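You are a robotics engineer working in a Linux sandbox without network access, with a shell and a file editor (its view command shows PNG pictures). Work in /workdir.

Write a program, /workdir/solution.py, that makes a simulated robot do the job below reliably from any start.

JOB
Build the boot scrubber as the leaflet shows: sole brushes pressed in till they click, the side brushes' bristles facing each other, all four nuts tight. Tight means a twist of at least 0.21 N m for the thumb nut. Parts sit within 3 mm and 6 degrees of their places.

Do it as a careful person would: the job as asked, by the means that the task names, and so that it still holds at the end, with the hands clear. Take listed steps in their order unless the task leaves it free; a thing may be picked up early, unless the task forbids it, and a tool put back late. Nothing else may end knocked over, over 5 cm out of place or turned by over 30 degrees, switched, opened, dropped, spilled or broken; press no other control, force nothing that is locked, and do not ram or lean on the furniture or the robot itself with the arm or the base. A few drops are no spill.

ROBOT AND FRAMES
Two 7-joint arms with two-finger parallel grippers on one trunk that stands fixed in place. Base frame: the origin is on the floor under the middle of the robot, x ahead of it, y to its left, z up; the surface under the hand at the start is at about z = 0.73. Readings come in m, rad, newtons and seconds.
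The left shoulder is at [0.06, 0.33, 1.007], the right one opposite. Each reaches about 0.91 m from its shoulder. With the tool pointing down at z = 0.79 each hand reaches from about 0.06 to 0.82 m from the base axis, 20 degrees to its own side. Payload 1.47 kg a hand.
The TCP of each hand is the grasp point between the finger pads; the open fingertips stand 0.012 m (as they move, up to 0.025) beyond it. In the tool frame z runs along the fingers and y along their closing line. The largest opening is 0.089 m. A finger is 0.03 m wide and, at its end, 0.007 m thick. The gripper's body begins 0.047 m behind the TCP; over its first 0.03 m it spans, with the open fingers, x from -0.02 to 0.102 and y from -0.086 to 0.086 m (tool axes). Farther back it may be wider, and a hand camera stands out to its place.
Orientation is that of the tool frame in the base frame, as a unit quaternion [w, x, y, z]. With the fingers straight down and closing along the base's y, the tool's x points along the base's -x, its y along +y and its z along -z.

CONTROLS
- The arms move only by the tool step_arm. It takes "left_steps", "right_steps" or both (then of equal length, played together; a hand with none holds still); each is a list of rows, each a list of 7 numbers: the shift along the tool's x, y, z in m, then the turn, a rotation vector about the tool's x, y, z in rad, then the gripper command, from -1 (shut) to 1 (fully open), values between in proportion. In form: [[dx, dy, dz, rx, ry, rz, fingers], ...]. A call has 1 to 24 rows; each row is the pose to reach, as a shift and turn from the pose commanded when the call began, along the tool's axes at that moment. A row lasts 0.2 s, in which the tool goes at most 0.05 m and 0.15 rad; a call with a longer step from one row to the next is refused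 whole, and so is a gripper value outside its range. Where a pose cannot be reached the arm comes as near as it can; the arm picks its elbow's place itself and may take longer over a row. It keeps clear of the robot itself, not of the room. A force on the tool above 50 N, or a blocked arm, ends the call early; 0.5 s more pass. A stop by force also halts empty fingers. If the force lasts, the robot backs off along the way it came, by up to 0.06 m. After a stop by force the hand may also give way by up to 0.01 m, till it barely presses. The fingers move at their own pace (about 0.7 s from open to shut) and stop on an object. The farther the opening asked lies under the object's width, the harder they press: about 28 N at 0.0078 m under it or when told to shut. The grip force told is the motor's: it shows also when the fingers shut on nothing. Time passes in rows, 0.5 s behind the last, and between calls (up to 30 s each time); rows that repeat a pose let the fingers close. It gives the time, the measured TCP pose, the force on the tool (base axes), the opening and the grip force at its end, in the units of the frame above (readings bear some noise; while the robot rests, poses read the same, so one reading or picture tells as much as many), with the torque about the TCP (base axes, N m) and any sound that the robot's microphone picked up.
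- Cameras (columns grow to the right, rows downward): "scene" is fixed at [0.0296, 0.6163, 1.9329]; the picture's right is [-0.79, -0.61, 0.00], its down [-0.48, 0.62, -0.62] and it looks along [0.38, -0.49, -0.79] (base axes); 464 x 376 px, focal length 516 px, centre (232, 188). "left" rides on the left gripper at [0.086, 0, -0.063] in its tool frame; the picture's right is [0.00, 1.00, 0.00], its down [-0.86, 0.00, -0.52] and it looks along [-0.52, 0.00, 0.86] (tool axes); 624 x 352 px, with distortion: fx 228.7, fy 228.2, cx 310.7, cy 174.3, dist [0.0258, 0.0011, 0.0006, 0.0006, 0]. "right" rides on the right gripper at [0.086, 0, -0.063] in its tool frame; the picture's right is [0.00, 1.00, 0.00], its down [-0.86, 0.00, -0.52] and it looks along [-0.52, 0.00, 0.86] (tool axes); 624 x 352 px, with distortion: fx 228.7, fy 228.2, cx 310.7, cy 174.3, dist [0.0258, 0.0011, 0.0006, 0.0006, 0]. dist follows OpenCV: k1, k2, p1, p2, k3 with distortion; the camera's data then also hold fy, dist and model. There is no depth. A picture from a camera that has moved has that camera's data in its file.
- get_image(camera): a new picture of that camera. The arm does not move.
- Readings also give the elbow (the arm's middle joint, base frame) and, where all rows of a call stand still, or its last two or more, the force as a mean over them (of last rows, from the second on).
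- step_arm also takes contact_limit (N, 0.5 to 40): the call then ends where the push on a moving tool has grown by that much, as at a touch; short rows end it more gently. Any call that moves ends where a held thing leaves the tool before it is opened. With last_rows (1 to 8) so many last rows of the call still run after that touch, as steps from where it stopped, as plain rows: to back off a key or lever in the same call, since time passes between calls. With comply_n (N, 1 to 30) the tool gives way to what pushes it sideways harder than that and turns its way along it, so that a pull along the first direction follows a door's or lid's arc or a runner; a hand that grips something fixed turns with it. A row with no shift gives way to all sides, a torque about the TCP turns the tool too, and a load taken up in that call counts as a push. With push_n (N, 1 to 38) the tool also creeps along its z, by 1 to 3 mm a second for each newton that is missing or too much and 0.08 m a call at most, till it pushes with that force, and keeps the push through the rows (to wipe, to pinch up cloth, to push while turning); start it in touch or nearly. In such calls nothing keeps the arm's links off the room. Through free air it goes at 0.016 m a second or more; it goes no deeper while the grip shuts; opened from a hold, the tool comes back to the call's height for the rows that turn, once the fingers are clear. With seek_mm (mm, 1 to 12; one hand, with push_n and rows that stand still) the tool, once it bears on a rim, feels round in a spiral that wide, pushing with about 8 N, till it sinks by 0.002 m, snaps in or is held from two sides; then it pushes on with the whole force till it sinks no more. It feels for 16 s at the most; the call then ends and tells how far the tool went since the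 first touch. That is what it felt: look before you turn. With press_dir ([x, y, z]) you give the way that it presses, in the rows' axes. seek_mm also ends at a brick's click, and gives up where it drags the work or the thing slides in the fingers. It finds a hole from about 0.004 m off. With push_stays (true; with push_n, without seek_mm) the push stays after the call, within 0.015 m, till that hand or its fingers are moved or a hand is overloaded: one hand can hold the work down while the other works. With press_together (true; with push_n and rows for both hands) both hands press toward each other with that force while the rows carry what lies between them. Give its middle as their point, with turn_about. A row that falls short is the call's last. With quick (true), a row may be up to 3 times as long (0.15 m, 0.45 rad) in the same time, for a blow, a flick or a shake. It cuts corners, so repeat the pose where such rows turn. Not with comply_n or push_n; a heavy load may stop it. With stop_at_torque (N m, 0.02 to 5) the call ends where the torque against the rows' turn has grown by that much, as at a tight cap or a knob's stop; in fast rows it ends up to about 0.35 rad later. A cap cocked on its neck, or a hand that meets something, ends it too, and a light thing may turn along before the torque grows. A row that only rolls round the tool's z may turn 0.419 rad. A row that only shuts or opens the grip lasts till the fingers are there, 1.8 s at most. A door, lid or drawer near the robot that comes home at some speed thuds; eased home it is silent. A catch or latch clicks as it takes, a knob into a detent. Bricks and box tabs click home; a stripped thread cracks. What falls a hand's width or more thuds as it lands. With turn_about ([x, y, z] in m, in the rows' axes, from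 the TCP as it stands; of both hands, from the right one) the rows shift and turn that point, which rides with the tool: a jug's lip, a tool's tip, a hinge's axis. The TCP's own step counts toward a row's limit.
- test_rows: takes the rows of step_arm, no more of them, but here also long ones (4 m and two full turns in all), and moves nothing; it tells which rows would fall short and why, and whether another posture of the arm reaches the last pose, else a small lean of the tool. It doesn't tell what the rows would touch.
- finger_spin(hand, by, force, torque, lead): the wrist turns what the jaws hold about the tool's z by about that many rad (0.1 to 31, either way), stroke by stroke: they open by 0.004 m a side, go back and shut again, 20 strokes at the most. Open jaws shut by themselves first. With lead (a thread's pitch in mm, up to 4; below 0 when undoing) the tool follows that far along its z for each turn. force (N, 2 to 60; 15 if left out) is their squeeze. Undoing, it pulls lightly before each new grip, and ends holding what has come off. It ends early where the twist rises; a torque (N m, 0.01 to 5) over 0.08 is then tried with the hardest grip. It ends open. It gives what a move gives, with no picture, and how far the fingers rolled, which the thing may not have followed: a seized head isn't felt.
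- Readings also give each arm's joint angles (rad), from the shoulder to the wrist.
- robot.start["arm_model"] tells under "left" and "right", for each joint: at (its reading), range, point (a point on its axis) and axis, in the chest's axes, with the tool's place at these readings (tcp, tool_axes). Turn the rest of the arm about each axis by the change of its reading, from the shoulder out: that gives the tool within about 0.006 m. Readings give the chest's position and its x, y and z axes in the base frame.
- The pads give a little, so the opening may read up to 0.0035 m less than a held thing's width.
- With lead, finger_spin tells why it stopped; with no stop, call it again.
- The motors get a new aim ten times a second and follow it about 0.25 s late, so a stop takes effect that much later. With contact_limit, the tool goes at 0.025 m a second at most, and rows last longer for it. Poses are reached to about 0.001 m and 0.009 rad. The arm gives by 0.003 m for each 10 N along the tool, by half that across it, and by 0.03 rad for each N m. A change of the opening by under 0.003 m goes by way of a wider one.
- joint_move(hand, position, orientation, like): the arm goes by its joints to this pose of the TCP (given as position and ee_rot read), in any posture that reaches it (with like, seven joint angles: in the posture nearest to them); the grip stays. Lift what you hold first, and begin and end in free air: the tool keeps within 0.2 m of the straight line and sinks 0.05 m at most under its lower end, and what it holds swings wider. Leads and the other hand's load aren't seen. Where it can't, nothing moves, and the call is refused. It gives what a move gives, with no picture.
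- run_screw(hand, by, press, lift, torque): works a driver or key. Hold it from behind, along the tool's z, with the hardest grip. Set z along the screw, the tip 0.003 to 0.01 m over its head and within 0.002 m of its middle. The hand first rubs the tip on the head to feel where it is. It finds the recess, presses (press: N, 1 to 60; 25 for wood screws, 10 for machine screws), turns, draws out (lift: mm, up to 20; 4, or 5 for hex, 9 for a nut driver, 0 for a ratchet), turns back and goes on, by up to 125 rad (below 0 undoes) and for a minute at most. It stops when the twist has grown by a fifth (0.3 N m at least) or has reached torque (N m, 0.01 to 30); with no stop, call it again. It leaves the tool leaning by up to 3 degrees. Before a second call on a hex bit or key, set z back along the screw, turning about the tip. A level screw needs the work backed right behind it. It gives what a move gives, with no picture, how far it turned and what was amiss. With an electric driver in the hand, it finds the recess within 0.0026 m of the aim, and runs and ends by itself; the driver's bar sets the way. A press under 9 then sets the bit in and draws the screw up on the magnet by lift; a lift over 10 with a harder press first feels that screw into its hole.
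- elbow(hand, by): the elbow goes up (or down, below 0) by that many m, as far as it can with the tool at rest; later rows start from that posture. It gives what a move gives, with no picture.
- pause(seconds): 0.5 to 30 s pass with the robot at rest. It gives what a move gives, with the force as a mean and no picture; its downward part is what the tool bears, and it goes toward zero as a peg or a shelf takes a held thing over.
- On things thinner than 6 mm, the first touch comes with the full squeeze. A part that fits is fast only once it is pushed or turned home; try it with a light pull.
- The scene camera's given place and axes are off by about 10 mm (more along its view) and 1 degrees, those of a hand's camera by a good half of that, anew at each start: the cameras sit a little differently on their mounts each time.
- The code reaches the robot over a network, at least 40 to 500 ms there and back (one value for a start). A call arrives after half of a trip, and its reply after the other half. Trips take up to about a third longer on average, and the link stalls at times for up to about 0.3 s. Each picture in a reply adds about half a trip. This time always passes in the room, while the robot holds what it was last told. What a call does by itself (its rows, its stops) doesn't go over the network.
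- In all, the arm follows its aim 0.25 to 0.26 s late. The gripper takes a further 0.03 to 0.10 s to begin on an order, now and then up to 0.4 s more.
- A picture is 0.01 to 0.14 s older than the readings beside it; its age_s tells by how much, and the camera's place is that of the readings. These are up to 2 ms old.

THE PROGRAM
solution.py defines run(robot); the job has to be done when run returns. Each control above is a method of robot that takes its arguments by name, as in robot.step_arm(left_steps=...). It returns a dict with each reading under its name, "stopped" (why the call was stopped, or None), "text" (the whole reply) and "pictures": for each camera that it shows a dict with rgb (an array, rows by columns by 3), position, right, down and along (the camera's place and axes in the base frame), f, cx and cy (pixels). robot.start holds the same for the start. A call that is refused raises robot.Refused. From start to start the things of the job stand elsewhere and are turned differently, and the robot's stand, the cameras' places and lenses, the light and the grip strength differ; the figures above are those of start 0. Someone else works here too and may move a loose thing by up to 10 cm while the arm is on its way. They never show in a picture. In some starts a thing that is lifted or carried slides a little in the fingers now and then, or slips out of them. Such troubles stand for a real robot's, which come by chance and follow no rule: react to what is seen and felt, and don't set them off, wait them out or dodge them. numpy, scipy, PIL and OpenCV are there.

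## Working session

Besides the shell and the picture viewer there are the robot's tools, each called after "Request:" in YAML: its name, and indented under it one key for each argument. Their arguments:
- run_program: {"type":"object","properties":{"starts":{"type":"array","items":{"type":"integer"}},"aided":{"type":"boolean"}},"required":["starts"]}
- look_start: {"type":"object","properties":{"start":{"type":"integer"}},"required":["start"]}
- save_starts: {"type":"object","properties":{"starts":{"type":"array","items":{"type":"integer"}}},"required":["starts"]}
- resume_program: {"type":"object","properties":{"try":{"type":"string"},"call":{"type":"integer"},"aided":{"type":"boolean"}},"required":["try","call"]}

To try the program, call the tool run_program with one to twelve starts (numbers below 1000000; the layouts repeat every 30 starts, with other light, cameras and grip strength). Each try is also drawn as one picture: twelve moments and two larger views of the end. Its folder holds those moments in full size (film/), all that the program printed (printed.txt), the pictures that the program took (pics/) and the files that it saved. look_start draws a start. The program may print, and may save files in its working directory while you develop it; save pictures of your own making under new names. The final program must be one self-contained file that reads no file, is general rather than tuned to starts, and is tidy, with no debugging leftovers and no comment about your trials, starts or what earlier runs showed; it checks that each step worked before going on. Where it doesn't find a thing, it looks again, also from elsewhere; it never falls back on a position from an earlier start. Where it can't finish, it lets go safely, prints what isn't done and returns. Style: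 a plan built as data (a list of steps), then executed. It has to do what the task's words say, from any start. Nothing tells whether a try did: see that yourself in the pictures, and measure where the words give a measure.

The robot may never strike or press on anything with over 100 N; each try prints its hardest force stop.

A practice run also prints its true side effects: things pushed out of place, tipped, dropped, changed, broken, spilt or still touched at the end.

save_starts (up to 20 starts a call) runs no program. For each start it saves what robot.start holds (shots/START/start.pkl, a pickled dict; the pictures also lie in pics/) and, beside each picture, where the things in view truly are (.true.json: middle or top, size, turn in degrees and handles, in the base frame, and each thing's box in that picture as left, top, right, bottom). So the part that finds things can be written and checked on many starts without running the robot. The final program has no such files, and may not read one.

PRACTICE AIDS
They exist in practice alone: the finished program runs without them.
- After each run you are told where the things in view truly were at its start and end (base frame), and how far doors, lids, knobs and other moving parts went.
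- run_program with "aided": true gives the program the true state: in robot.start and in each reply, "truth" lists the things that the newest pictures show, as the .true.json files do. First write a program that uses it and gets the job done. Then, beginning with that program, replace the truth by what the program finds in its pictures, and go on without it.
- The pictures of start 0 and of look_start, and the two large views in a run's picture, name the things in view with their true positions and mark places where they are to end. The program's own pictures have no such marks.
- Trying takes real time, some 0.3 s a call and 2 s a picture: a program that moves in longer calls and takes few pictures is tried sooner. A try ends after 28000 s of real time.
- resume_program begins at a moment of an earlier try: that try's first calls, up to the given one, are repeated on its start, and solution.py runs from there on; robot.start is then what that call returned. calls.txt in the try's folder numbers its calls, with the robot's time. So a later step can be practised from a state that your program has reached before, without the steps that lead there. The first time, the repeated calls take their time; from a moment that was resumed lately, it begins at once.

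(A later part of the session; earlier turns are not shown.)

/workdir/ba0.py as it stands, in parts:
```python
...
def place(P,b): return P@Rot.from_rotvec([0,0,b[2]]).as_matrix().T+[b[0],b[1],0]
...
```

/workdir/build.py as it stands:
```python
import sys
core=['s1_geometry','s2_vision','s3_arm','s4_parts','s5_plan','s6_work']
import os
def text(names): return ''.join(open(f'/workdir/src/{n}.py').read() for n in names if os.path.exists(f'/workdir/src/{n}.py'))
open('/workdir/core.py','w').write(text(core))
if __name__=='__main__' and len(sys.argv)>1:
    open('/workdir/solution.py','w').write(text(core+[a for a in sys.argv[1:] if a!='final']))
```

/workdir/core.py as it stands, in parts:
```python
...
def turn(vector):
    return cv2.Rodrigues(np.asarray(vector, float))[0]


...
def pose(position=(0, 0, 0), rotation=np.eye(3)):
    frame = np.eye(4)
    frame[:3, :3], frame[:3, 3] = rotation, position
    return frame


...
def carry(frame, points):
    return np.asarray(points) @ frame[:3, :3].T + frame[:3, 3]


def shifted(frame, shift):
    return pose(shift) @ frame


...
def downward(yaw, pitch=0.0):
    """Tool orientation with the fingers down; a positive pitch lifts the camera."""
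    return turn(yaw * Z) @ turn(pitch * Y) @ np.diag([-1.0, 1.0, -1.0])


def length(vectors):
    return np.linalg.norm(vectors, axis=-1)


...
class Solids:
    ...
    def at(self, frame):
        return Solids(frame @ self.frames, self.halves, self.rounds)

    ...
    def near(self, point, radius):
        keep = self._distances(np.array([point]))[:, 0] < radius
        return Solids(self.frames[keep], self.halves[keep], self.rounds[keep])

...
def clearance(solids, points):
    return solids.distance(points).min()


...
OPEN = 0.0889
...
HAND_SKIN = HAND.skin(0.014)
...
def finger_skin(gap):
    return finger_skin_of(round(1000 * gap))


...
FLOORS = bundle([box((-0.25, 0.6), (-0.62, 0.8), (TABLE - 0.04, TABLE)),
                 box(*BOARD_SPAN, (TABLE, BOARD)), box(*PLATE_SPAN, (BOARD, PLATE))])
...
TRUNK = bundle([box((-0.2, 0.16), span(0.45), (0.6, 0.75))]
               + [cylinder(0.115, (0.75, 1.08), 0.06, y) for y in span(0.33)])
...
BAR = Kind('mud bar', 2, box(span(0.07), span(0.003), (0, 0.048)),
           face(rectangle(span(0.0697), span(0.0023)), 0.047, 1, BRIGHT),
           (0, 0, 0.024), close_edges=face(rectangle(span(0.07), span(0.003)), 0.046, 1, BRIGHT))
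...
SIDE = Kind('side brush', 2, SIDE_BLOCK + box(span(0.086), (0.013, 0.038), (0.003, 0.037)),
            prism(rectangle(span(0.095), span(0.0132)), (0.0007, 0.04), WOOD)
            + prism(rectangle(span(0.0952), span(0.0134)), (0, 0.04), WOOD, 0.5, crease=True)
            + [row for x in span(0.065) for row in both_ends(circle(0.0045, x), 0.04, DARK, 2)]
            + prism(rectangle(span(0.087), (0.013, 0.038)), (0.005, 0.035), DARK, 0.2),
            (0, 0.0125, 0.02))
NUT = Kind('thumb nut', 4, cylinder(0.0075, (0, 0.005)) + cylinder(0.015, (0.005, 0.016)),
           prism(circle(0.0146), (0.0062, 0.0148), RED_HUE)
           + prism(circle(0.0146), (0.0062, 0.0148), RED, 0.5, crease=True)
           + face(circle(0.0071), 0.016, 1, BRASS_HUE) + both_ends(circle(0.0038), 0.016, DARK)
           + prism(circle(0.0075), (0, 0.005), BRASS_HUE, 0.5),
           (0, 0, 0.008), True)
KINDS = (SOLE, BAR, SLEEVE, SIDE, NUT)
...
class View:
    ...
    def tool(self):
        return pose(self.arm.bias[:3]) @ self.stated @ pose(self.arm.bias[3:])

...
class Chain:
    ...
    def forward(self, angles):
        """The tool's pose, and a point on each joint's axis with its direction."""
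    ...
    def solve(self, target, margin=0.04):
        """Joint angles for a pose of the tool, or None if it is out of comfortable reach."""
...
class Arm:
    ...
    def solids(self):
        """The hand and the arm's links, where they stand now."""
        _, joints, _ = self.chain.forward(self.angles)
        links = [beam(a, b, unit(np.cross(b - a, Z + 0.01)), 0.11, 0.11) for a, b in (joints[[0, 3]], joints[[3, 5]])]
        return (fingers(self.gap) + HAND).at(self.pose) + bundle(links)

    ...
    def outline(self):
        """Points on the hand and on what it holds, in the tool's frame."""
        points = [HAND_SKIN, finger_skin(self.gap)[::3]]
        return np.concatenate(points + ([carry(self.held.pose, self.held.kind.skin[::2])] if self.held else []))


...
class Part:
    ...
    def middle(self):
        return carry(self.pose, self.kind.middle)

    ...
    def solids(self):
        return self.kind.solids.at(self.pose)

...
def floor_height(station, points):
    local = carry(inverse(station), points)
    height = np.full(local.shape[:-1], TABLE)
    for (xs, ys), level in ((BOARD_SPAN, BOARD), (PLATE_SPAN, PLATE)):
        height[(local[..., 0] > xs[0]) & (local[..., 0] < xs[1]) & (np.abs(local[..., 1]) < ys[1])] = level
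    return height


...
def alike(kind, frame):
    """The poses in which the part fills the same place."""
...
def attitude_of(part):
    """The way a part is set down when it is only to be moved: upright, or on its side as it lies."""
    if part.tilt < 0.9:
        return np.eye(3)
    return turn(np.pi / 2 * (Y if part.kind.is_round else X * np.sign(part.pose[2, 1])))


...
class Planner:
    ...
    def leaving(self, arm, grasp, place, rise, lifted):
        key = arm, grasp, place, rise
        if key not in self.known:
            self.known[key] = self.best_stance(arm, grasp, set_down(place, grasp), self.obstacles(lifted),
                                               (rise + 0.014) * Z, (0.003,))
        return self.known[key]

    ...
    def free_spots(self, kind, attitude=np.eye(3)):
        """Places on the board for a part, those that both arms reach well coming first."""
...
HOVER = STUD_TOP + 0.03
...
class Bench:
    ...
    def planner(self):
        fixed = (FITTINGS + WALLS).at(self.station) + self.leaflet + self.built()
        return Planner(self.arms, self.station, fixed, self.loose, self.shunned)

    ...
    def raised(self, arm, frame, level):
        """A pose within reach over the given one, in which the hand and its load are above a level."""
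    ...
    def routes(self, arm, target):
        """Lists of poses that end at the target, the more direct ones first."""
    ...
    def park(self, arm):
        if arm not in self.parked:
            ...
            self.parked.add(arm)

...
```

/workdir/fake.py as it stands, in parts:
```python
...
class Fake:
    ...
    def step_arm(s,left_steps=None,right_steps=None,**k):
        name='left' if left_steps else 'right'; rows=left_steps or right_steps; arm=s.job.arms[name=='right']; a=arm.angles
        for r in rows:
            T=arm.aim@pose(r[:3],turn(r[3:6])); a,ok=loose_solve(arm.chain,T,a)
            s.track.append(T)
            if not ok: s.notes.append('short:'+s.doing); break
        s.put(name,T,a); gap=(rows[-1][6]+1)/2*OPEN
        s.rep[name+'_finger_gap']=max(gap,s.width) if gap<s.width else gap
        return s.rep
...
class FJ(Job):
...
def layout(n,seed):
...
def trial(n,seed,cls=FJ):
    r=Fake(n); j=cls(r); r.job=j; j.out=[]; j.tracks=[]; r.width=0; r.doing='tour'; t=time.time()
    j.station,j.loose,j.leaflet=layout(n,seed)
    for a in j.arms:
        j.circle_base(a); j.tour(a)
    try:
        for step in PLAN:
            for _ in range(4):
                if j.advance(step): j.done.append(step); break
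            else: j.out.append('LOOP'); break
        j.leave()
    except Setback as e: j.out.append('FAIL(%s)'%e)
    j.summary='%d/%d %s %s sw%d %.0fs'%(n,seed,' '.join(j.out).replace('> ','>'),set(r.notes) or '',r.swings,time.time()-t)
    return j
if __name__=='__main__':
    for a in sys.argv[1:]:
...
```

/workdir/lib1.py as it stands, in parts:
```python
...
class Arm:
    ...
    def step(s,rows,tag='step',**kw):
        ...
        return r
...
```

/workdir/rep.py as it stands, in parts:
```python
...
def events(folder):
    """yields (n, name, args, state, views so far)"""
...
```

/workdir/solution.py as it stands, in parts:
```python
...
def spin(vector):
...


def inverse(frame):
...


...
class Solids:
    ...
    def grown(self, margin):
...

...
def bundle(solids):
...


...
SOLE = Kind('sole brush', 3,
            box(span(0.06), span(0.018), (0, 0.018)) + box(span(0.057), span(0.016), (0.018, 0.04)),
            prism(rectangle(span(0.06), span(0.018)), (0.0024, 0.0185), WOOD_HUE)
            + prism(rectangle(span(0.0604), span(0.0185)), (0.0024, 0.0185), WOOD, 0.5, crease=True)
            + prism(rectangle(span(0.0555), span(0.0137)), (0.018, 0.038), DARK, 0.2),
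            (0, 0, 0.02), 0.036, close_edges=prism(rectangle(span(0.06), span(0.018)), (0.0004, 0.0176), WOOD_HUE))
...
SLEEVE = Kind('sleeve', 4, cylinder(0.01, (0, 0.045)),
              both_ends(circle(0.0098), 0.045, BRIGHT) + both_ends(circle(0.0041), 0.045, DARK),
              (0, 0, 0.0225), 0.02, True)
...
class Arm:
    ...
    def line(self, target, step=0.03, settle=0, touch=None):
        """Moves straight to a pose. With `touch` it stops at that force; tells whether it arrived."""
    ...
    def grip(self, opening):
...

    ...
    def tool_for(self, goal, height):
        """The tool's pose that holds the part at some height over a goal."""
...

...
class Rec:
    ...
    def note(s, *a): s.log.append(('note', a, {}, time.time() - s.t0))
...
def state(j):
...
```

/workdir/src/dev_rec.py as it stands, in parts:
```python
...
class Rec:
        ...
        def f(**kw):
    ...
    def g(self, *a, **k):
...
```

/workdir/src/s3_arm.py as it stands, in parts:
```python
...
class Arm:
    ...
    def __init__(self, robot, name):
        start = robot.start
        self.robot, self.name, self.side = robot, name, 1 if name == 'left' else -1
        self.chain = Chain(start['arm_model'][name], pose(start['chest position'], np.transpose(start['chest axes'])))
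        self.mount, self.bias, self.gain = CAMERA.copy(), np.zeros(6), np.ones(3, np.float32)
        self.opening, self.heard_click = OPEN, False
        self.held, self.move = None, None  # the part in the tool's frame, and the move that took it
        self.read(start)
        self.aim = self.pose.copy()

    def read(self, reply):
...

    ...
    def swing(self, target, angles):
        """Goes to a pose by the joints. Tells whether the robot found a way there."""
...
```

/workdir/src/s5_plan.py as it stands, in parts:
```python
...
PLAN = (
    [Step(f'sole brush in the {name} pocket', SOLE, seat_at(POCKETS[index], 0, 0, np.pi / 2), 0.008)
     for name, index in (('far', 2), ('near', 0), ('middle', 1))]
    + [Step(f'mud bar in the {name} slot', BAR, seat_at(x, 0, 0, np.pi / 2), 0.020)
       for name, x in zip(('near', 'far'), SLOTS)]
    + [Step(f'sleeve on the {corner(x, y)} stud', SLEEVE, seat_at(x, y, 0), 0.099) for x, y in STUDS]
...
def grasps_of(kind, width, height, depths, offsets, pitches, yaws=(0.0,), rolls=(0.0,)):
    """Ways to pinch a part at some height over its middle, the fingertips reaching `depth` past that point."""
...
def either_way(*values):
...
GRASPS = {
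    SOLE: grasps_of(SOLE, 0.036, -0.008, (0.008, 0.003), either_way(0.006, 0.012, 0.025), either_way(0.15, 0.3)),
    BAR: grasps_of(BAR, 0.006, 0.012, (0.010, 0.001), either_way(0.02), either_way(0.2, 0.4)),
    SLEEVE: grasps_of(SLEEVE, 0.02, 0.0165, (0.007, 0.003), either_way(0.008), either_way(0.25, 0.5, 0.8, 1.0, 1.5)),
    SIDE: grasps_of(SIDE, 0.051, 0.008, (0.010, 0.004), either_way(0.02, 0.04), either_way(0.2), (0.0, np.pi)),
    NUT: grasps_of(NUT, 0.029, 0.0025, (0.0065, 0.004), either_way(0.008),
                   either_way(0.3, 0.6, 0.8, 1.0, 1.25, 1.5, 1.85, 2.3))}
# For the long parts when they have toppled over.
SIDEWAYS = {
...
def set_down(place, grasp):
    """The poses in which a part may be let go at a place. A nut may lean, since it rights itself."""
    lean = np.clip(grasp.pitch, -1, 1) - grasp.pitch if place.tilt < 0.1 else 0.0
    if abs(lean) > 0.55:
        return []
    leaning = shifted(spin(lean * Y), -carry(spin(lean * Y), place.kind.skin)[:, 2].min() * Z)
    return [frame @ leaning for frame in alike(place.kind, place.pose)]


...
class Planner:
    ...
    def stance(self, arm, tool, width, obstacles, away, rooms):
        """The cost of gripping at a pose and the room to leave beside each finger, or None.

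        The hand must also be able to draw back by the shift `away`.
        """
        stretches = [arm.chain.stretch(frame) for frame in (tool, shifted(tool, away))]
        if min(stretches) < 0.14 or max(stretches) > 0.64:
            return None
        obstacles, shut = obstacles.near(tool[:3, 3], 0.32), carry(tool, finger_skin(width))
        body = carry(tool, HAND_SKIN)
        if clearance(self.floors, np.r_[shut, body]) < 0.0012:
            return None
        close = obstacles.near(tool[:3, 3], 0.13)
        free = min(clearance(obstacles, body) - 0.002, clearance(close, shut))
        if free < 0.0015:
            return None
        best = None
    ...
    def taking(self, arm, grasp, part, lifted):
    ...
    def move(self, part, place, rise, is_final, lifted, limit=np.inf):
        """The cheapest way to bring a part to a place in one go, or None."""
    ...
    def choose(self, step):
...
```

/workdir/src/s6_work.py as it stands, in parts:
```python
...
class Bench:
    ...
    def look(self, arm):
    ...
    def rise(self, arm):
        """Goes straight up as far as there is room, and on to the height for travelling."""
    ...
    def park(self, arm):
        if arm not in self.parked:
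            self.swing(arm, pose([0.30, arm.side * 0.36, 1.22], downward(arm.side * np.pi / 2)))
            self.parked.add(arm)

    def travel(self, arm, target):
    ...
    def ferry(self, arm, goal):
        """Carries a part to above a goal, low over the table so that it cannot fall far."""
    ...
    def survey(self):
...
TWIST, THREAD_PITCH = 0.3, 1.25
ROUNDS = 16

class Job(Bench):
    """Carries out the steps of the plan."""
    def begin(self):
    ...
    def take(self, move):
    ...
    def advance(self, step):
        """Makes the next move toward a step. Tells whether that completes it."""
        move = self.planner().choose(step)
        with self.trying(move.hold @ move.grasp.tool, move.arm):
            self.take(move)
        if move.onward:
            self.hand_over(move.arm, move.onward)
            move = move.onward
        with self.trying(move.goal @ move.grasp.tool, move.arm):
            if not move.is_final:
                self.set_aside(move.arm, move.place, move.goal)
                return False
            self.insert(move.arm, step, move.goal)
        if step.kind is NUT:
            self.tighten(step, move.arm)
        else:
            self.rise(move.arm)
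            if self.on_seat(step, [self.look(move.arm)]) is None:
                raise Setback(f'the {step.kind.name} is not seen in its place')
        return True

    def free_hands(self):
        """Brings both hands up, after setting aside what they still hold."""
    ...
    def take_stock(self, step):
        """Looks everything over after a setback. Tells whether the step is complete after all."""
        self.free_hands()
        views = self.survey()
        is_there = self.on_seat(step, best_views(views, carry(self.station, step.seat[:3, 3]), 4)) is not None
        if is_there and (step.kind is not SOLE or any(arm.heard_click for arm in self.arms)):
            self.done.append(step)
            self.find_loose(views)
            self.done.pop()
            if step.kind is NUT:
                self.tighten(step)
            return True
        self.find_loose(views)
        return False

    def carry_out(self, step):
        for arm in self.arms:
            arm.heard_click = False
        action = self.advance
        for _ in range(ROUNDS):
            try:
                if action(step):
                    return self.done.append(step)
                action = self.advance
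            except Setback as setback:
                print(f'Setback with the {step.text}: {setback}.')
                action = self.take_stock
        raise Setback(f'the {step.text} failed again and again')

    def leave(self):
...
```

```bash
cd /workdir; sed -i 's/        if min(stretches) < 0.14 or max(stretches) > 0.64:/        if min(stretches) < 0.14 or max(stretches) > 0.64 or tool[2, 2] > -0.45:/' src/s5_plan.py; cat > t6.py <<'E'
from fake import *
n=1; r=Fake(n); j=FJ(r); r.job=j; r.width=0; r.doing=''; j.out=[]; j.station,j.loose,j.leaflet=layout(n,0); j.done=PLAN[:14]
j.loose=[p for p in j.loose if p.kind is NUT and p.middle[0]<.29]
for a in j.arms: j.park(a)
m=j.planner().choose(PLAN[14]); arm=m.arm; out=m.hold@m.grasp.tool@pose(-.07*Z); target=j.raised(arm,out,HOVER); print(arm.name,out,target)
O={'trunk':TRUNK,'other':j.arms[1].solids()}
for route in j.routes(arm,target):
    P=[arm.chain.solve(f) for f in route]
    if any(p is None for p in P): print('noik'); continue
    F=[arm.chain.forward(q)[0] for a,b in itertools.pairwise([arm.angles]+P) for q in np.linspace(a,b,12)]
    print(len(route),{k:(round(min(clearance(o,carry(f,arm.outline())) for f in F),3),round(clearance(o,carry(F[-1],arm.outline())),3)) for k,o in O.items()})
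P=j.planner(); part=j.loose[0]
print([(a.name,g.pitch,round(g.cost+t[0],1)) for a in j.arms for g in GRASPS[NUT] for t in [P.taking(a,g,part,part)] if t][:60])
E
python t6.py
```

```text
left [[ 1.     -0.      0.      0.277 ]
 [-0.     -1.      0.     -0.341 ]
 [ 0.      0.     -1.      0.8286]
 [ 0.      0.      0.      1.    ]] [[ 1.     -0.      0.      0.2739]
 [-0.     -1.      0.     -0.3315]
 [ 0.      0.     -1.      0.8922]
 [ 0.      0.      0.      1.    ]]
1 {'trunk': (np.float64(0.041), np.float64(0.041)), 'other': (np.float64(0.015), np.float64(0.027))}
2 {'trunk': (np.float64(0.041), np.float64(0.041)), 'other': (np.float64(0.015), np.float64(0.027))}
2 {'trunk': (np.float64(0.038), np.float64(0.041)), 'other': (np.float64(-0.007), np.float64(0.027))}
3 {'trunk': (np.float64(0.038), np.float64(0.041)), 'other': (np.float64(-0.007), np.float64(0.027))}
2 {'trunk': (np.float64(0.041), np.float64(0.041)), 'other': (np.float64(0.007), np.float64(0.027))}
2 {'trunk': (np.float64(0.041), np.float64(0.041)), 'other': (np.float64(0.013), np.float64(0.027))}
3 {'trunk': (np.float64(0.041), np.float64(0.041)), 'other': (np.float64(0.013), np.float64(0.027))}
2 {'trunk': (np.float64(0.041), np.float64(0.041)), 'other': (np.float64(0.015), np.float64(0.027))}
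2 {'trunk': (np.float64(0.03), np.float64(0.041)), 'other': (np.float64(-0.011), np.float64(0.027))}
3 {'trunk': (np.float64(0.03), np.float64(0.041)), 'other': (np.float64(-0.011), np.float64(0.027))}
2 {'trunk': (np.float64(0.041), np.float64(0.041)), 'other': (np.float64(0.005), np.float64(0.027))}
2 {'trunk': (np.float64(0.041), np.float64(0.041)), 'other': (np.float64(-0.001), np.float64(0.027))}
3 {'trunk': (np.float64(0.041), np.float64(0.041)), 'other': (np.float64(-0.001), np.float64(0.027))}
4 {'trunk': (np.float64(0.041), np.float64(0.041)), 'other': (np.float64(-0.001), np.float64(0.027))}
4 {'trunk': (np.float64(0.041), np.float64(0.041)), 'other': (np.float64(-0.001), np.float64(0.027))}
4 {'trunk': (np.float64(0.041), np.float64(0.041)), 'other': (np.float64(-0.001), np.float64(0.027))}
4 {'trunk': (np.float64(0.041), np.float64(0.041)), 'other': (np.float64(-0.001), np.float64(0.027))}
[('left', 0.0, np.float64(1.2)), ('left', 0.0, np.float64(1.4)), ('right', -0.3, np.float64(1.5)), ('right', -0.3, np.float64(1.8)), ('right', -0.6, np.float64(4.0))]
```

```bash
cd /workdir; cat > ed.py <<'E'
def sub(p,pairs):
    s=open(p).read()
    for a,b in pairs:
        assert s.count(a)==1,(p,a,s.count(a))
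        s=s.replace(a,b)
    open(p,'w').write(s)
E
python - <<'E'
from ed import sub
sub('src/s3_arm.py',[("        self.opening, self.heard_click = OPEN, False\n","        self.rest = pose([0.30, self.side * 0.36, 1.22], downward(self.side * np.pi / 2))\n        self.opening, self.heard_click = OPEN, False\n")])
sub('src/s6_work.py',[("self.swing(arm, pose([0.30, arm.side * 0.36, 1.22], downward(arm.side * np.pi / 2)))","self.swing(arm, arm.rest)")])
sub('src/s5_plan.py',[("        obstacles, shut = obstacles.near(","""        if any(length(carry(tool, -0.2 * Z)[:2] - other.rest[:2, 3]) < 0.15 for other in self.arms if other is not arm):
            return None
        obstacles, shut = obstacles.near(""")])
E
cat > t7.py <<'E'
from fake import *
# toppled parts at various places
def topple(kind,S,x,y,yaw,roll):
    R=turn(yaw*Z)@(turn(roll*Y) if kind.is_round else turn(roll*X)); f=S@pose([x,y,0],R)@pose(-kind.middle)
    P=carry(f,kind.skin); return Part(kind,shifted(f,(floor_height(S,P)-P[:,2]).max()*Z))
def case(n,index,x,y,yaw,roll):
    r=Fake(n); j=FJ(r); r.job=j; r.width=0; r.doing=''; j.out=[]; j.tracks=[]; j.station,j.loose,j.leaflet=layout(n,0); j.done=PLAN[:index]; step=PLAN[index]
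    p=topple(step.kind,j.station,x,y,yaw,roll); t=time.time()
    j.loose=[q for q in j.loose if KINDS.index(q.kind)>KINDS.index(step.kind) and clearance(q.solids,carry(p.pose,p.kind.skin))>.005]+[p]
    try:
        for _ in range(4):
            if j.advance(step): break
        else: j.out.append('LOOP')
    except Setback as e: j.out.append('FAIL(%s)'%e)
    print(n,step.kind.name,index,(x,y,round(yaw,1),round(roll,1)),' '.join(j.out),set(r.notes) or '','%.0fs'%(time.time()-t),flush=True)
if __name__=='__main__':
    rng=np.random.default_rng(int(sys.argv[1]))
    for index in map(int,sys.argv[2:]):
        kind=PLAN[index].kind
        y=round(rng.uniform(.2,.36),2)*(-1 if kind in(BAR,SIDE,NUT) else 1)
        case(int(rng.integers(30)),index,round(rng.uniform(-.14,.06),2),y,rng.uniform(-3,3),np.pi if kind is NUT else rng.choice([-1,1])*np.pi/2)
E
export OMP_NUM_THREADS=1 OPENBLAS_NUM_THREADS=1; python build.py; (timeout 500 python t7.py 1 4 4 3 4 4 4 2 2 &  sleep 1; timeout 500 python t7.py 2 8 8 7 6 14 14 10 9; wait)
```

```text
22 mud bar 4 (-0.11, -0.28, 2.7, np.float64(1.6)) muR0.0> HAND FAIL(the mud bar is no longer in the fingers)  4s
3 sleeve 8 (0.02, 0.24, -2.4, np.float64(-1.6)) slL3.5  6s
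26 mud bar 4 (0.03, -0.25, -0.5, np.float64(-1.6)) muR0.0> HAND FAIL(the mud bar is no longer in the fingers)  4s
24 sleeve 8 (-0.1, 0.3, -2.7, np.float64(1.6)) slR2.3  4s
2 mud bar 3 (0.01, -0.29, 0.2, np.float64(-1.6)) muR0.0> HAND FAIL(the mud bar is no longer in the fingers)  4s
13 mud bar 4 (-0.08, -0.25, -0.3, np.float64(1.6)) muR0.0> HAND FAIL(the mud bar is no longer in the fingers)  4s
11 mud bar 4 (-0.1, -0.22, -1.4, np.float64(-1.6)) muR0.0> HAND FAIL(the mud bar is no longer in the fingers)  3s
6 sleeve 7 (-0.03, 0.24, -2.1, np.float64(1.6)) slL2.6  9s
1 mud bar 4 (-0.04, -0.32, 2.9, np.float64(-1.6)) muR0.0> HAND FAIL(the mud bar is no longer in the fingers)  3s
20 sleeve 6 (-0.06, 0.27, 0.8, np.float64(1.6)) slL2.3  3s
26 thumb nut 14 (-0.06, -0.35, -1.9, 3.1) FAIL(no hand can get at a thumb nut)  2s
20 thumb nut 14 (-0.04, -0.26, 2.3, 3.1) FAIL(no hand can get at a thumb nut)  1s
2 sole brush 2 (-0.03, 0.35, -1.3, np.float64(1.6)) soL0.0> HAND  9s
29 side brush 10 (0.04, -0.32, -0.2, np.float64(-1.6)) siR0.0> HAND FAIL(the side brush is no longer in the fingers)  4s
9 sole brush 2 (-0.04, 0.23, -2.3, np.float64(1.6)) soL0.0> HAND  8s
21 side brush 9 (-0.12, -0.31, -1.8, np.float64(-1.6)) siR0.2> siL0.0> HAND FAIL(the side brush is no longer in the fingers)  17s
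```

```bash
cd /workdir; python - <<'E'
from ed import sub
sub('fake.py',[("s.rep[name+'_finger_gap']=max(gap,s.width) if gap<s.width else gap","s.rep[name+'_finger_gap']=max(gap,arm.move.grasp.width) if arm.move and gap<.001 else gap")])
sub('src/s5_plan.py',[("""                   either_way(0.3, 0.6, 0.8, 1.0, 1.25, 1.5, 1.85, 2.3))}
""","""                   either_way(0.3, 0.6, 0.8, 1.0, 1.25, 1.5, 1.85))}
GRASPS[NUT] += grasps_of(NUT, 0.029, 0.0025, (0.0,), either_way(0.008, 0.011), either_way(2.5, 2.65)[1:])
""")])
E
export OMP_NUM_THREADS=1 OPENBLAS_NUM_THREADS=1; python build.py; (timeout 500 python t7.py 1 4 4 3 4 4 4 4 3 &  sleep 1; timeout 500 python t7.py 2 14 14 13 12 10 9; wait)
```

```text
3 thumb nut 14 (0.02, -0.24, -2.4, 3.1) FAIL(no hand can get at a thumb nut)  3s
22 mud bar 4 (-0.11, -0.28, 2.7, np.float64(1.6)) muR0.0> HAND  4s
8 thumb nut 14 (0.01, -0.3, -1.9, 3.1) FAIL(no hand can get at a thumb nut)  2s
26 mud bar 4 (0.03, -0.25, -0.5, np.float64(-1.6)) muR0.0> HAND  5s
16 thumb nut 13 (-0.01, -0.21, 0.4, 3.1) FAIL(no hand can get at a thumb nut)  4s
8 thumb nut 12 (-0.05, -0.22, 1.0, 3.1) FAIL(no hand can get at a thumb nut)  2s
2 mud bar 3 (0.01, -0.29, 0.2, np.float64(-1.6)) muR0.0> HAND  5s
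13 mud bar 4 (-0.08, -0.25, -0.3, np.float64(1.6)) muR0.0> HAND  5s
6 side brush 10 (0.05, -0.27, 1.1, np.float64(1.6)) siR0.0> HAND  10s
11 mud bar 4 (-0.1, -0.22, -1.4, np.float64(-1.6)) muR0.0> HAND  6s
1 mud bar 4 (-0.04, -0.32, 2.9, np.float64(-1.6)) muR0.0> HAND  6s
2 mud bar 4 (-0.03, -0.35, -1.3, np.float64(1.6)) muR0.0> HAND  4s
1 side brush 9 (-0.07, -0.26, 0.1, np.float64(-1.6)) siR0.4> siL0.0> HAND  17s
9 mud bar 3 (-0.04, -0.23, -2.3, np.float64(1.6)) muR0.0> HAND  4s
```

```bash
cd /workdir; cat > t8.py <<'E'
from t7 import *
n=3; r=Fake(n); j=FJ(r); j.station,j.loose,j.leaflet=layout(n,0); j.done=PLAN[:14]; p=topple(NUT,j.station,.02,-.24,.3,np.pi); j.loose=[p]; P=j.planner()
spots=P.free_spots(NUT,attitude_of(p)); print(len(spots))
F=FLOORS.at(j.station)
for g in GRASPS[NUT]:
    if abs(g.pitch)>1.8:
        t=[bool(P.taking(a,g,p,p)) for a in j.arms]; l=sum(bool(P.leaving(a,g,s,0.,p)) for a in j.arms for s in spots[:6])
        c=lambda part:max((clearance(F,carry(f@g.tool,finger_skin(.029))),clearance(F,carry(f@g.tool,HAND_SKIN))) for f in alike(NUT,part.pose))
        print(g.pitch,round(g.cost,2),t,l,np.round(c(p),4),np.round(c(spots[0]),4))
E
python t8.py
```

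```text
30
1.85 3.7 [False, False] 10 [-0.0057 -0.0172] [0.0041 0.0596]
-1.85 3.8 [False, False] 10 [-0.0057 -0.012 ] [0.0041 0.0596]
1.85 3.95 [False, False] 10 [-0.0057 -0.0165] [0.0065 0.062 ]
-1.85 4.05 [False, False] 10 [-0.0057 -0.0113] [0.0065 0.062 ]
1.85 4.18 [False, False] 12 [-0.0074 -0.0183] [0.0063 0.0618]
1.85 4.18 [False, False] 10 [-0.004  -0.0186] [0.0018 0.0574]
-1.85 4.28 [False, False] 10 [-0.004  -0.0056] [0.0018 0.0574]
-1.85 4.28 [False, False] 10 [-0.0074 -0.0197] [0.0063 0.0618]
1.85 4.43 [False, False] 12 [-0.0067 -0.019 ] [0.0087 0.0642]
1.85 4.43 [False, False] 10 [-0.0033 -0.0193] [0.0042 0.0598]
-1.85 4.53 [False, False] 10 [-0.0033 -0.0057] [0.0042 0.0598]
-1.85 4.53 [False, False] 10 [-0.0067 -0.019 ] [0.0087 0.0642]
2.5 5.0 [False, False] 7 [-0.0041  0.0184] [0.0019 0.0251]
-2.5 5.1 [False, False] 6 [-0.0041  0.0461] [ 0.0019 -0.0038]
2.65 5.3 [False, False] 0 [-0.0021  0.0372] [0.0006 0.0115]
-2.65 5.4 [False, False] 0 [-0.0021  0.0554] [ 0.0006 -0.0192]
2.5 5.48 [False, False] 7 [-0.0053  0.0137] [0.0083 0.0316]
2.5 5.48 [False, False] 0 [0.0007 0.0232] [-0.0045  0.0187]
-2.5 5.58 [False, False] 0 [0.0007 0.0509] [-0.0045 -0.0032]
-2.5 5.58 [False, False] 6 [-0.0053  0.0413] [ 0.0083 -0.0023]
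2.5 5.66 [False, False] 7 [-0.0052  0.0124] [0.0107 0.034 ]
2.5 5.66 [True, True] 0 [0.0025 0.025 ] [-0.0051  0.0163]
-2.5 5.76 [True, True] 0 [0.0025 0.0527] [-0.0051 -0.0056]
-2.5 5.76 [False, False] 6 [-0.0052  0.0395] [0.0107 0.0001]
2.65 5.78 [False, False] 7 [-0.0058  0.0334] [0.0077 0.0186]
2.65 5.78 [True, True] 0 [0.0017 0.041 ] [-0.0056  0.0045]
-2.65 5.88 [True, True] 0 [0.0017 0.0592] [-0.0056 -0.0178]
-2.65 5.88 [False, False] 6 [-0.0058  0.0517] [ 0.0077 -0.0122]
2.65 5.96 [False, False] 7 [-0.0048  0.032 ] [0.0103 0.0212]
2.65 5.96 [True, True] 0 [0.0031 0.0424] [-0.0053  0.0019]
-2.65 6.06 [True, True] 0 [0.0031 0.0606] [-0.0053 -0.016 ]
-2.65 6.06 [False, False] 6 [-0.0048  0.0502] [ 0.0103 -0.0095]
```

```bash
cd /workdir; python - <<'E'
from ed import sub
sub('src/s5_plan.py',[('''    """The poses in which a part may be let go at a place. A nut may lean, since it rights itself."""
    lean = np.clip(grasp.pitch, -1, 1) - grasp.pitch if place.tilt < 0.1 else 0.0
''','''    """The poses in which a part may be let go at a place. A nut may lean or hang a little, since it settles."""
    if place.tilt > 0.1:
        return alike(place.kind, shifted(place.pose, 0.007 * (abs(grasp.pitch) > 2) * Z))
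    lean = np.clip(grasp.pitch, -1, 1) - grasp.pitch
''')])
sub('src/s6_work.py',[('''        action = self.advance
        for _ in range(ROUNDS):
            try:
                if action(step):
                    return self.done.append(step)
                action = self.advance
            except Setback as setback:
                print(f'Setback with the {step.text}: {setback}.')
                action = self.take_stock
''','''        for action in (self.advance, self.take_stock) * ROUNDS:
            try:
                if action(step):
                    return self.done.append(step)
            except Setback as setback:
                print(f'Setback with the {step.text}: {setback}.')
'''),("ROUNDS = 16","ROUNDS = 8"),
('''        move = self.planner().choose(step)
''','''        self.free_hands()
        move = self.planner().choose(step)
'''),
('Looks everything over after a setback. Tells','Looks everything over. Tells')])
E
cat > src/dev_topple.py <<'E'
def dump_part(j, kind, tilt, pitch=None, avoid=()):
    P = j.planner(); keep = GRASPS[kind]
    if pitch is not None: GRASPS[kind] = [g for g in keep if g.pitch == pitch]
    try:
        spots = [s for s in P.free_spots(kind) if carry(inverse(j.station), s.middle)[0] > -0.14]
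        spots.sort(key=lambda s: -min(0.06, clearance(P.obstacles() + bundle(avoid), carry(s.pose, kind.skin))))
        m = next((m for s in spots for p in j.loose if p.kind is kind for m in [P.move(p, s, 0.0, False, p)] if m), None)
    finally: GRASPS[kind] = keep
    if not m: print('no move', kind.name); return
    j.take(m); arm = m.arm
    goal = m.goal @ pose(kind.middle) @ spin(tilt) @ pose(-kind.middle)
    j.ferry(arm, arm.tool_for(goal, 0.0)); arm.grip(m.grasp.width + 0.03); arm.held = None
    j.rise(arm)
    avoid.append(m.place.solids.grown(0.03))
def close_ups(j, truth):
    for t in truth:
        c = np.array(t['centre']); arm = j.arms[int(c[1] < j.station[1, 3])]
        for yaw in (0.3, 2.0):
            with contextlib.suppress(Setback):
                f = pose(c + 0.1 * Z, downward(yaw * arm.side)); j.travel(arm, j.raised(arm, f, HOVER)); arm.line(shifted(arm.aim, (f[2, 3] - arm.aim[2, 3]) * Z), settle=2); j.look(arm); j.rise(arm)
def all_truth(j, k):
    T = {}
    for name, kw, rep, t in j.robot.log[k:]:
        for x in rep.get('truth') or []: T[x['name'], tuple(np.round(x['centre'], 2))] = x
    return list(T.values())
def _run(robot):
    j = Job(robot); j.begin(); avoid = []
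    for kind, tilt, pitch in ((BAR, 0.45 * X, 0), (BAR, -0.45 * X, 0), (SLEEVE, 0.8 * Y, 0), (SLEEVE, -0.6 * Y, 0), (NUT, -1.8 * Y, 0.8), (SOLE, 0.95 * X, 0), (SIDE, 0.9 * X, 0)):
        try: dump_part(j, kind, tilt, pitch, avoid)
        except Setback as e:
            print(kind.name, e)
            for a in j.arms: a.held = None; a.grip(OPEN); j.rise(a)
    k = len(robot.log); j.survey(); j.survey()
    T = [t for t in all_truth(j, k) if t['tilt'] > 30 and 'leaf' not in t['name']]
    print([(t['name'], t['centre'], t['yaw'], t['tilt'], t['size']) for t in T])
    close_ups(j, T)
    robot.note('>mark', [], state(j))
    bars = [t for t in T if t['name'] == 'mud bar']
    for t, step in zip(bars, PLAN[3:5]):
        yaw = np.radians(t['yaw'] + (90 if t['size'][1] > t['size'][0] else 0))
        j.loose.append(Part(BAR, pose(t['centre'], turn(yaw * Z) @ turn(np.pi / 2 * X)) @ pose(-BAR.middle)))
    refit = Part.refit
    Part.refit = lambda p, *a: Part(p.kind, p.pose, 1.0) if p.tilt > 1 else refit(p, *a)
    for step in PLAN[3:5]:
        try: print(j.advance(step)); j.done.append(step)
        except Setback as e: print('bar', e)
    j.leave()
E
export OMP_NUM_THREADS=1 OPENBLAS_NUM_THREADS=1; python build.py; timeout 500 python t7.py 2 14 13; python build.py dev_rec dev_topple; tail -60 solution.py | head -20
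```

```text
3 thumb nut 14 (0.02, -0.24, -2.4, 3.1) FAIL(no hand can get at a thumb nut)  3s
8 thumb nut 13 (0.01, -0.3, -1.9, 3.1) FAIL(no hand can get at a thumb nut)  2s
    setattr(cls, name, g)
for _n in 'find_station find_loose follow_station survey circle_base tour'.split(): traced(Bench, _n)
for _n in 'take hand_over bring regard set_aside seek_in nudge_in insert on_seat tighten take_stock carry_out'.split(): traced(Job, _n)
_rows = Arm.rows
def rows(self, targets, **o):
    self.robot.aim = targets[-1]; return _rows(self, targets, **o)
Arm.rows = rows
_run = run
def run(robot):
    rec = Rec(robot)
    try: _run(rec)
    except Exception: print(traceback.format_exc()[-300:] if rec.clock <= CAP else 'CAP')
    finally: rec.save(); print('clock', rec.clock, 'wall', round(time.time() - rec.t0))
def dump_part(j, kind, tilt, pitch=None, avoid=()):
    P = j.planner(); keep = GRASPS[kind]
    if pitch is not None: GRASPS[kind] = [g for g in keep if g.pitch == pitch]
    try:
        spots = [s for s in P.free_spots(kind) if carry(inverse(j.station), s.middle)[0] > -0.14]
        spots.sort(key=lambda s: -min(0.06, clearance(P.obstacles() + bundle(avoid), carry(s.pose, kind.skin))))
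        m = next((m for s in spots for p in j.loose if p.kind is kind for m in [P.move(p, s, 0.0, False, p)] if m), None)
```

```bash
cd /workdir; python t8.py | tail -14; grep -n "def set_down" -A9 src/s5_plan.py
```

```text
-2.5 5.58 [False, False] 6 [0.0007 0.0509] [-0.0045 -0.0032]
-2.5 5.58 [False, False] 7 [-0.0053  0.0413] [ 0.0083 -0.0023]
2.5 5.66 [False, False] 7 [-0.0052  0.0124] [0.0107 0.034 ]
2.5 5.66 [True, True] 0 [0.0025 0.025 ] [-0.0051  0.0163]
-2.5 5.76 [True, True] 0 [0.0025 0.0527] [-0.0051 -0.0056]
-2.5 5.76 [False, False] 9 [-0.0052  0.0395] [0.0107 0.0001]
2.65 5.78 [False, False] 7 [-0.0058  0.0334] [0.0077 0.0186]
2.65 5.78 [True, True] 0 [0.0017 0.041 ] [-0.0056  0.0045]
-2.65 5.88 [True, True] 0 [0.0017 0.0592] [-0.0056 -0.0178]
-2.65 5.88 [False, False] 6 [-0.0058  0.0517] [ 0.0077 -0.0122]
2.65 5.96 [False, False] 7 [-0.0048  0.032 ] [0.0103 0.0212]
2.65 5.96 [True, True] 0 [0.0031 0.0424] [-0.0053  0.0019]
-2.65 6.06 [True, True] 0 [0.0031 0.0606] [-0.0053 -0.016 ]
-2.65 6.06 [False, False] 6 [-0.0048  0.0502] [ 0.0103 -0.0095]
97:def set_down(place, grasp):
98-    """The poses in which a part may be let go at a place. A nut may lean or hang a little, since it settles."""
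99-    if place.tilt > 0.1:
100-        return alike(place.kind, shifted(place.pose, 0.007 * (abs(grasp.pitch) > 2) * Z))
101-    lean = np.clip(grasp.pitch, -1, 1) - grasp.pitch
102-    if abs(lean) > 0.55:
103-        return []
104-    leaning = shifted(spin(lean * Y), -carry(spin(lean * Y), place.kind.skin)[:, 2].min() * Z)
105-    return [frame @ leaning for frame in alike(place.kind, place.pose)]
106-
```

Request:
run_program:
  starts: [0,14]
  aided: true

```text
start 0: the program ran to its end; ended at 510 s after 216 calls; force stops 0; side effects: scrub nut2 on the floor; picture: runs/012_start0/film.png
truly, at the start (base frame, m): spacer sleeve middle [0.369, 0.091, 0.764], turned -116.0 degrees; spacer sleeve middle [0.36, 0.04, 0.764], turned 126.0 degrees; spacer sleeve middle [0.7, 0.249, 0.764], turned 79.0 degrees; spacer sleeve middle [0.581, 0.184, 0.764], turned 35.0 degrees; side brush middle [0.598, -0.285, 0.762], turned 0.0 degrees; mud bar middle [0.46, -0.305, 0.766], turned -90.0 degrees; side brush middle [0.748, -0.34, 0.755], turned 173.0 degrees; mud bar middle [0.53, -0.305, 0.766], turned -90.0 degrees; sole brush middle [0.48, 0.275, 0.762], turned -90.0 degrees; sole brush middle [0.565, 0.275, 0.762], turned -90.0 degrees; sole brush middle [0.65, 0.275, 0.762], turned -90.0 degrees; thumb nut middle [0.394, -0.468, 0.738], turned 166.0 degrees; thumb nut middle [0.466, -0.165, 0.75], turned -122.0 degrees; thumb nut middle [0.415, -0.191, 0.75], turned 0.0 degrees; thumb nut middle [0.407, -0.35, 0.75], turned 51.0 degrees; boot scrubber base middle [0.565, -0.005, 0.796], turned -90.0 degrees
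truly, at the end (base frame, m): spacer sleeve middle [0.496, -0.326, 0.751], turned 3.0 degrees; spacer sleeve middle [0.36, 0.04, 0.764], turned 125.0 degrees; spacer sleeve middle [0.7, 0.249, 0.764], turned 79.0 degrees; spacer sleeve middle [0.631, 0.181, 0.751], turned 6.0 degrees; side brush middle [0.599, -0.284, 0.762], turned 0.0 degrees; mud bar middle [0.457, 0.162, 0.745], turned -179.0 degrees; side brush middle [0.748, -0.34, 0.755], turned 173.0 degrees; mud bar middle [0.335, 0.213, 0.739], turned 90.0 degrees; sole brush middle [0.48, 0.275, 0.762], turned -90.0 degrees; sole brush middle [0.634, 0.371, 0.762], turned -180.0 degrees; sole brush middle [0.65, 0.275, 0.762], turned -90.0 degrees; thumb nut middle [0.394, -0.468, 0.738], turned 166.0 degrees; thumb nut middle [0.466, -0.165, 0.75], turned -122.0 degrees; thumb nut middle [0.407, -0.35, 0.75], turned 51.0 degrees
side brush the right hand cannot get up from there
[('spacer sleeve', [0.496, -0.326, 0.751], 3.0, 90, [0.02, 0.02, 0.045]), ('spacer sleeve', [0.631, 0.181, 0.751], 6.0, 90, [0.02, 0.02, 0.045]), ('mud bar', [0.435, 0.132, 0.751], -180.0, 75, [0.14, 0.006, 0.048]), ('mud bar', [0.335, 0.213, 0.739], 90.0, 112, [0.14, 0.006, 0.048])]
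bar the fingers did not close on the mud bar
bar the fingers did not close on the mud bar
clock 510.2 wall 741

start 14: the program ran to its end; ended at 666 s after 231 calls; force stops 0; side effects: none; picture: runs/012_start14/film.png
truly, at the start (base frame, m): spacer sleeve middle [0.486, 0.162, 0.764], turned 64.0 degrees; spacer sleeve middle [0.268, 0.053, 0.764], turned 138.0 degrees; spacer sleeve middle [0.264, 0.193, 0.764], turned -136.0 degrees; spacer sleeve middle [0.232, 0.337, 0.752], turned 129.0 degrees; side brush middle [0.496, -0.317, 0.762], turned -171.0 degrees; mud bar middle [0.36, -0.355, 0.766], turned -90.0 degrees; side brush middle [0.625, -0.39, 0.76], turned 24.0 degrees; mud bar middle [0.43, -0.355, 0.766], turned -90.0 degrees; sole brush middle [0.395, 0.179, 0.762], turned -178.0 degrees; sole brush middle [0.488, 0.113, 0.762], turned 0.0 degrees; sole brush middle [0.55, 0.225, 0.762], turned -90.0 degrees; thumb nut middle [0.263, -0.033, 0.75], turned 123.0 degrees; thumb nut middle [0.401, -0.246, 0.75], turned 147.0 degrees; thumb nut middle [0.283, -0.175, 0.75], turned 91.0 degrees; thumb nut middle [0.461, -0.464, 0.75], turned 38.0 degrees; boot scrubber base middle [0.465, -0.055, 0.796], turned -90.0 degrees
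truly, at the end (base frame, m): spacer sleeve middle [0.486, 0.162, 0.764], turned 64.0 degrees; spacer sleeve middle [0.338, -0.197, 0.764], turned -143.0 degrees; spacer sleeve middle [0.391, -0.336, 0.751], turned 2.0 degrees; spacer sleeve middle [0.232, 0.337, 0.752], turned 129.0 degrees; side brush middle [0.496, -0.317, 0.762], turned -171.0 degrees; mud bar middle [0.396, 0.228, 0.745], turned -180.0 degrees; side brush middle [0.625, -0.39, 0.76], turned 24.0 degrees; mud bar middle [0.345, -0.055, 0.776], turned -90.0 degrees; sole brush middle [0.335, 0.096, 0.762], turned -180.0 degrees; sole brush middle [0.488, 0.113, 0.762], turned 0.0 degrees; sole brush middle [0.531, 0.304, 0.762], turned -90.0 degrees; thumb nut middle [0.401, -0.246, 0.75], turned 147.0 degrees; thumb nut middle [0.398, 0.314, 0.75], turned -66.0 degrees; thumb nut middle [0.461, -0.464, 0.75], turned 38.0 degrees
sole brush the fingers did not close on the sole brush
no move side brush
[('spacer sleeve', [0.391, -0.336, 0.751], 2.0, 90, [0.02, 0.02, 0.045]), ('mud bar', [0.396, 0.228, 0.745], -180.0, 90, [0.14, 0.006, 0.048]), ('mud bar', [0.335, 0.114, 0.745], -179.0, 90, [0.14, 0.006, 0.048])]
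True
False
clock 665.5 wall 922
```

```bash
cd /workdir; python - <<'E'
from rep import *
for s in (0,14):
    ev,views,arms=events(f'runs/012_start{s}')
    print(s,[(e[0],e[1]) for e in ev if e[1] in('<survey','>survey','>mark','>take','>hand_over','<hand_over','>insert','<insert','!take','>set_aside')]); print([v.n for v in views][20:])
E
```

```text
0 [(38, '>take'), (51, '>take'), (61, '>take'), (72, '>take'), (88, '>take'), (99, '>take'), (110, '>take'), (120, '>survey'), (142, '<survey'), (142, '>survey'), (164, '<survey'), (197, '>mark'), (197, '>take'), (205, '!take'), (206, '>take'), (214, '!take')]
[41, 55, 65, 76, 92, 102, 114, 123, 125, 127, 129, 131, 134, 136, 138, 140, 142, 145, 147, 149, 151, 153, 156, 158, 160, 162, 164, 167, 171, 176, 180, 184, 188, 192, 196, 200, 209]
14 [(38, '>take'), (53, '>take'), (67, '>take'), (79, '>take'), (92, '>take'), (106, '>take'), (114, '!take'), (117, '>survey'), (138, '<survey'), (138, '>survey'), (160, '<survey'), (185, '>mark'), (185, '>take'), (191, '>hand_over'), (204, '<hand_over'), (204, '>insert'), (216, '<insert'), (218, '>take'), (225, '>set_aside')]
[41, 57, 70, 83, 95, 109, 119, 121, 123, 125, 127, 130, 132, 134, 136, 138, 141, 143, 145, 147, 149, 152, 154, 156, 158, 160, 163, 167, 172, 176, 180, 184, 188, 210, 218, 222]
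```

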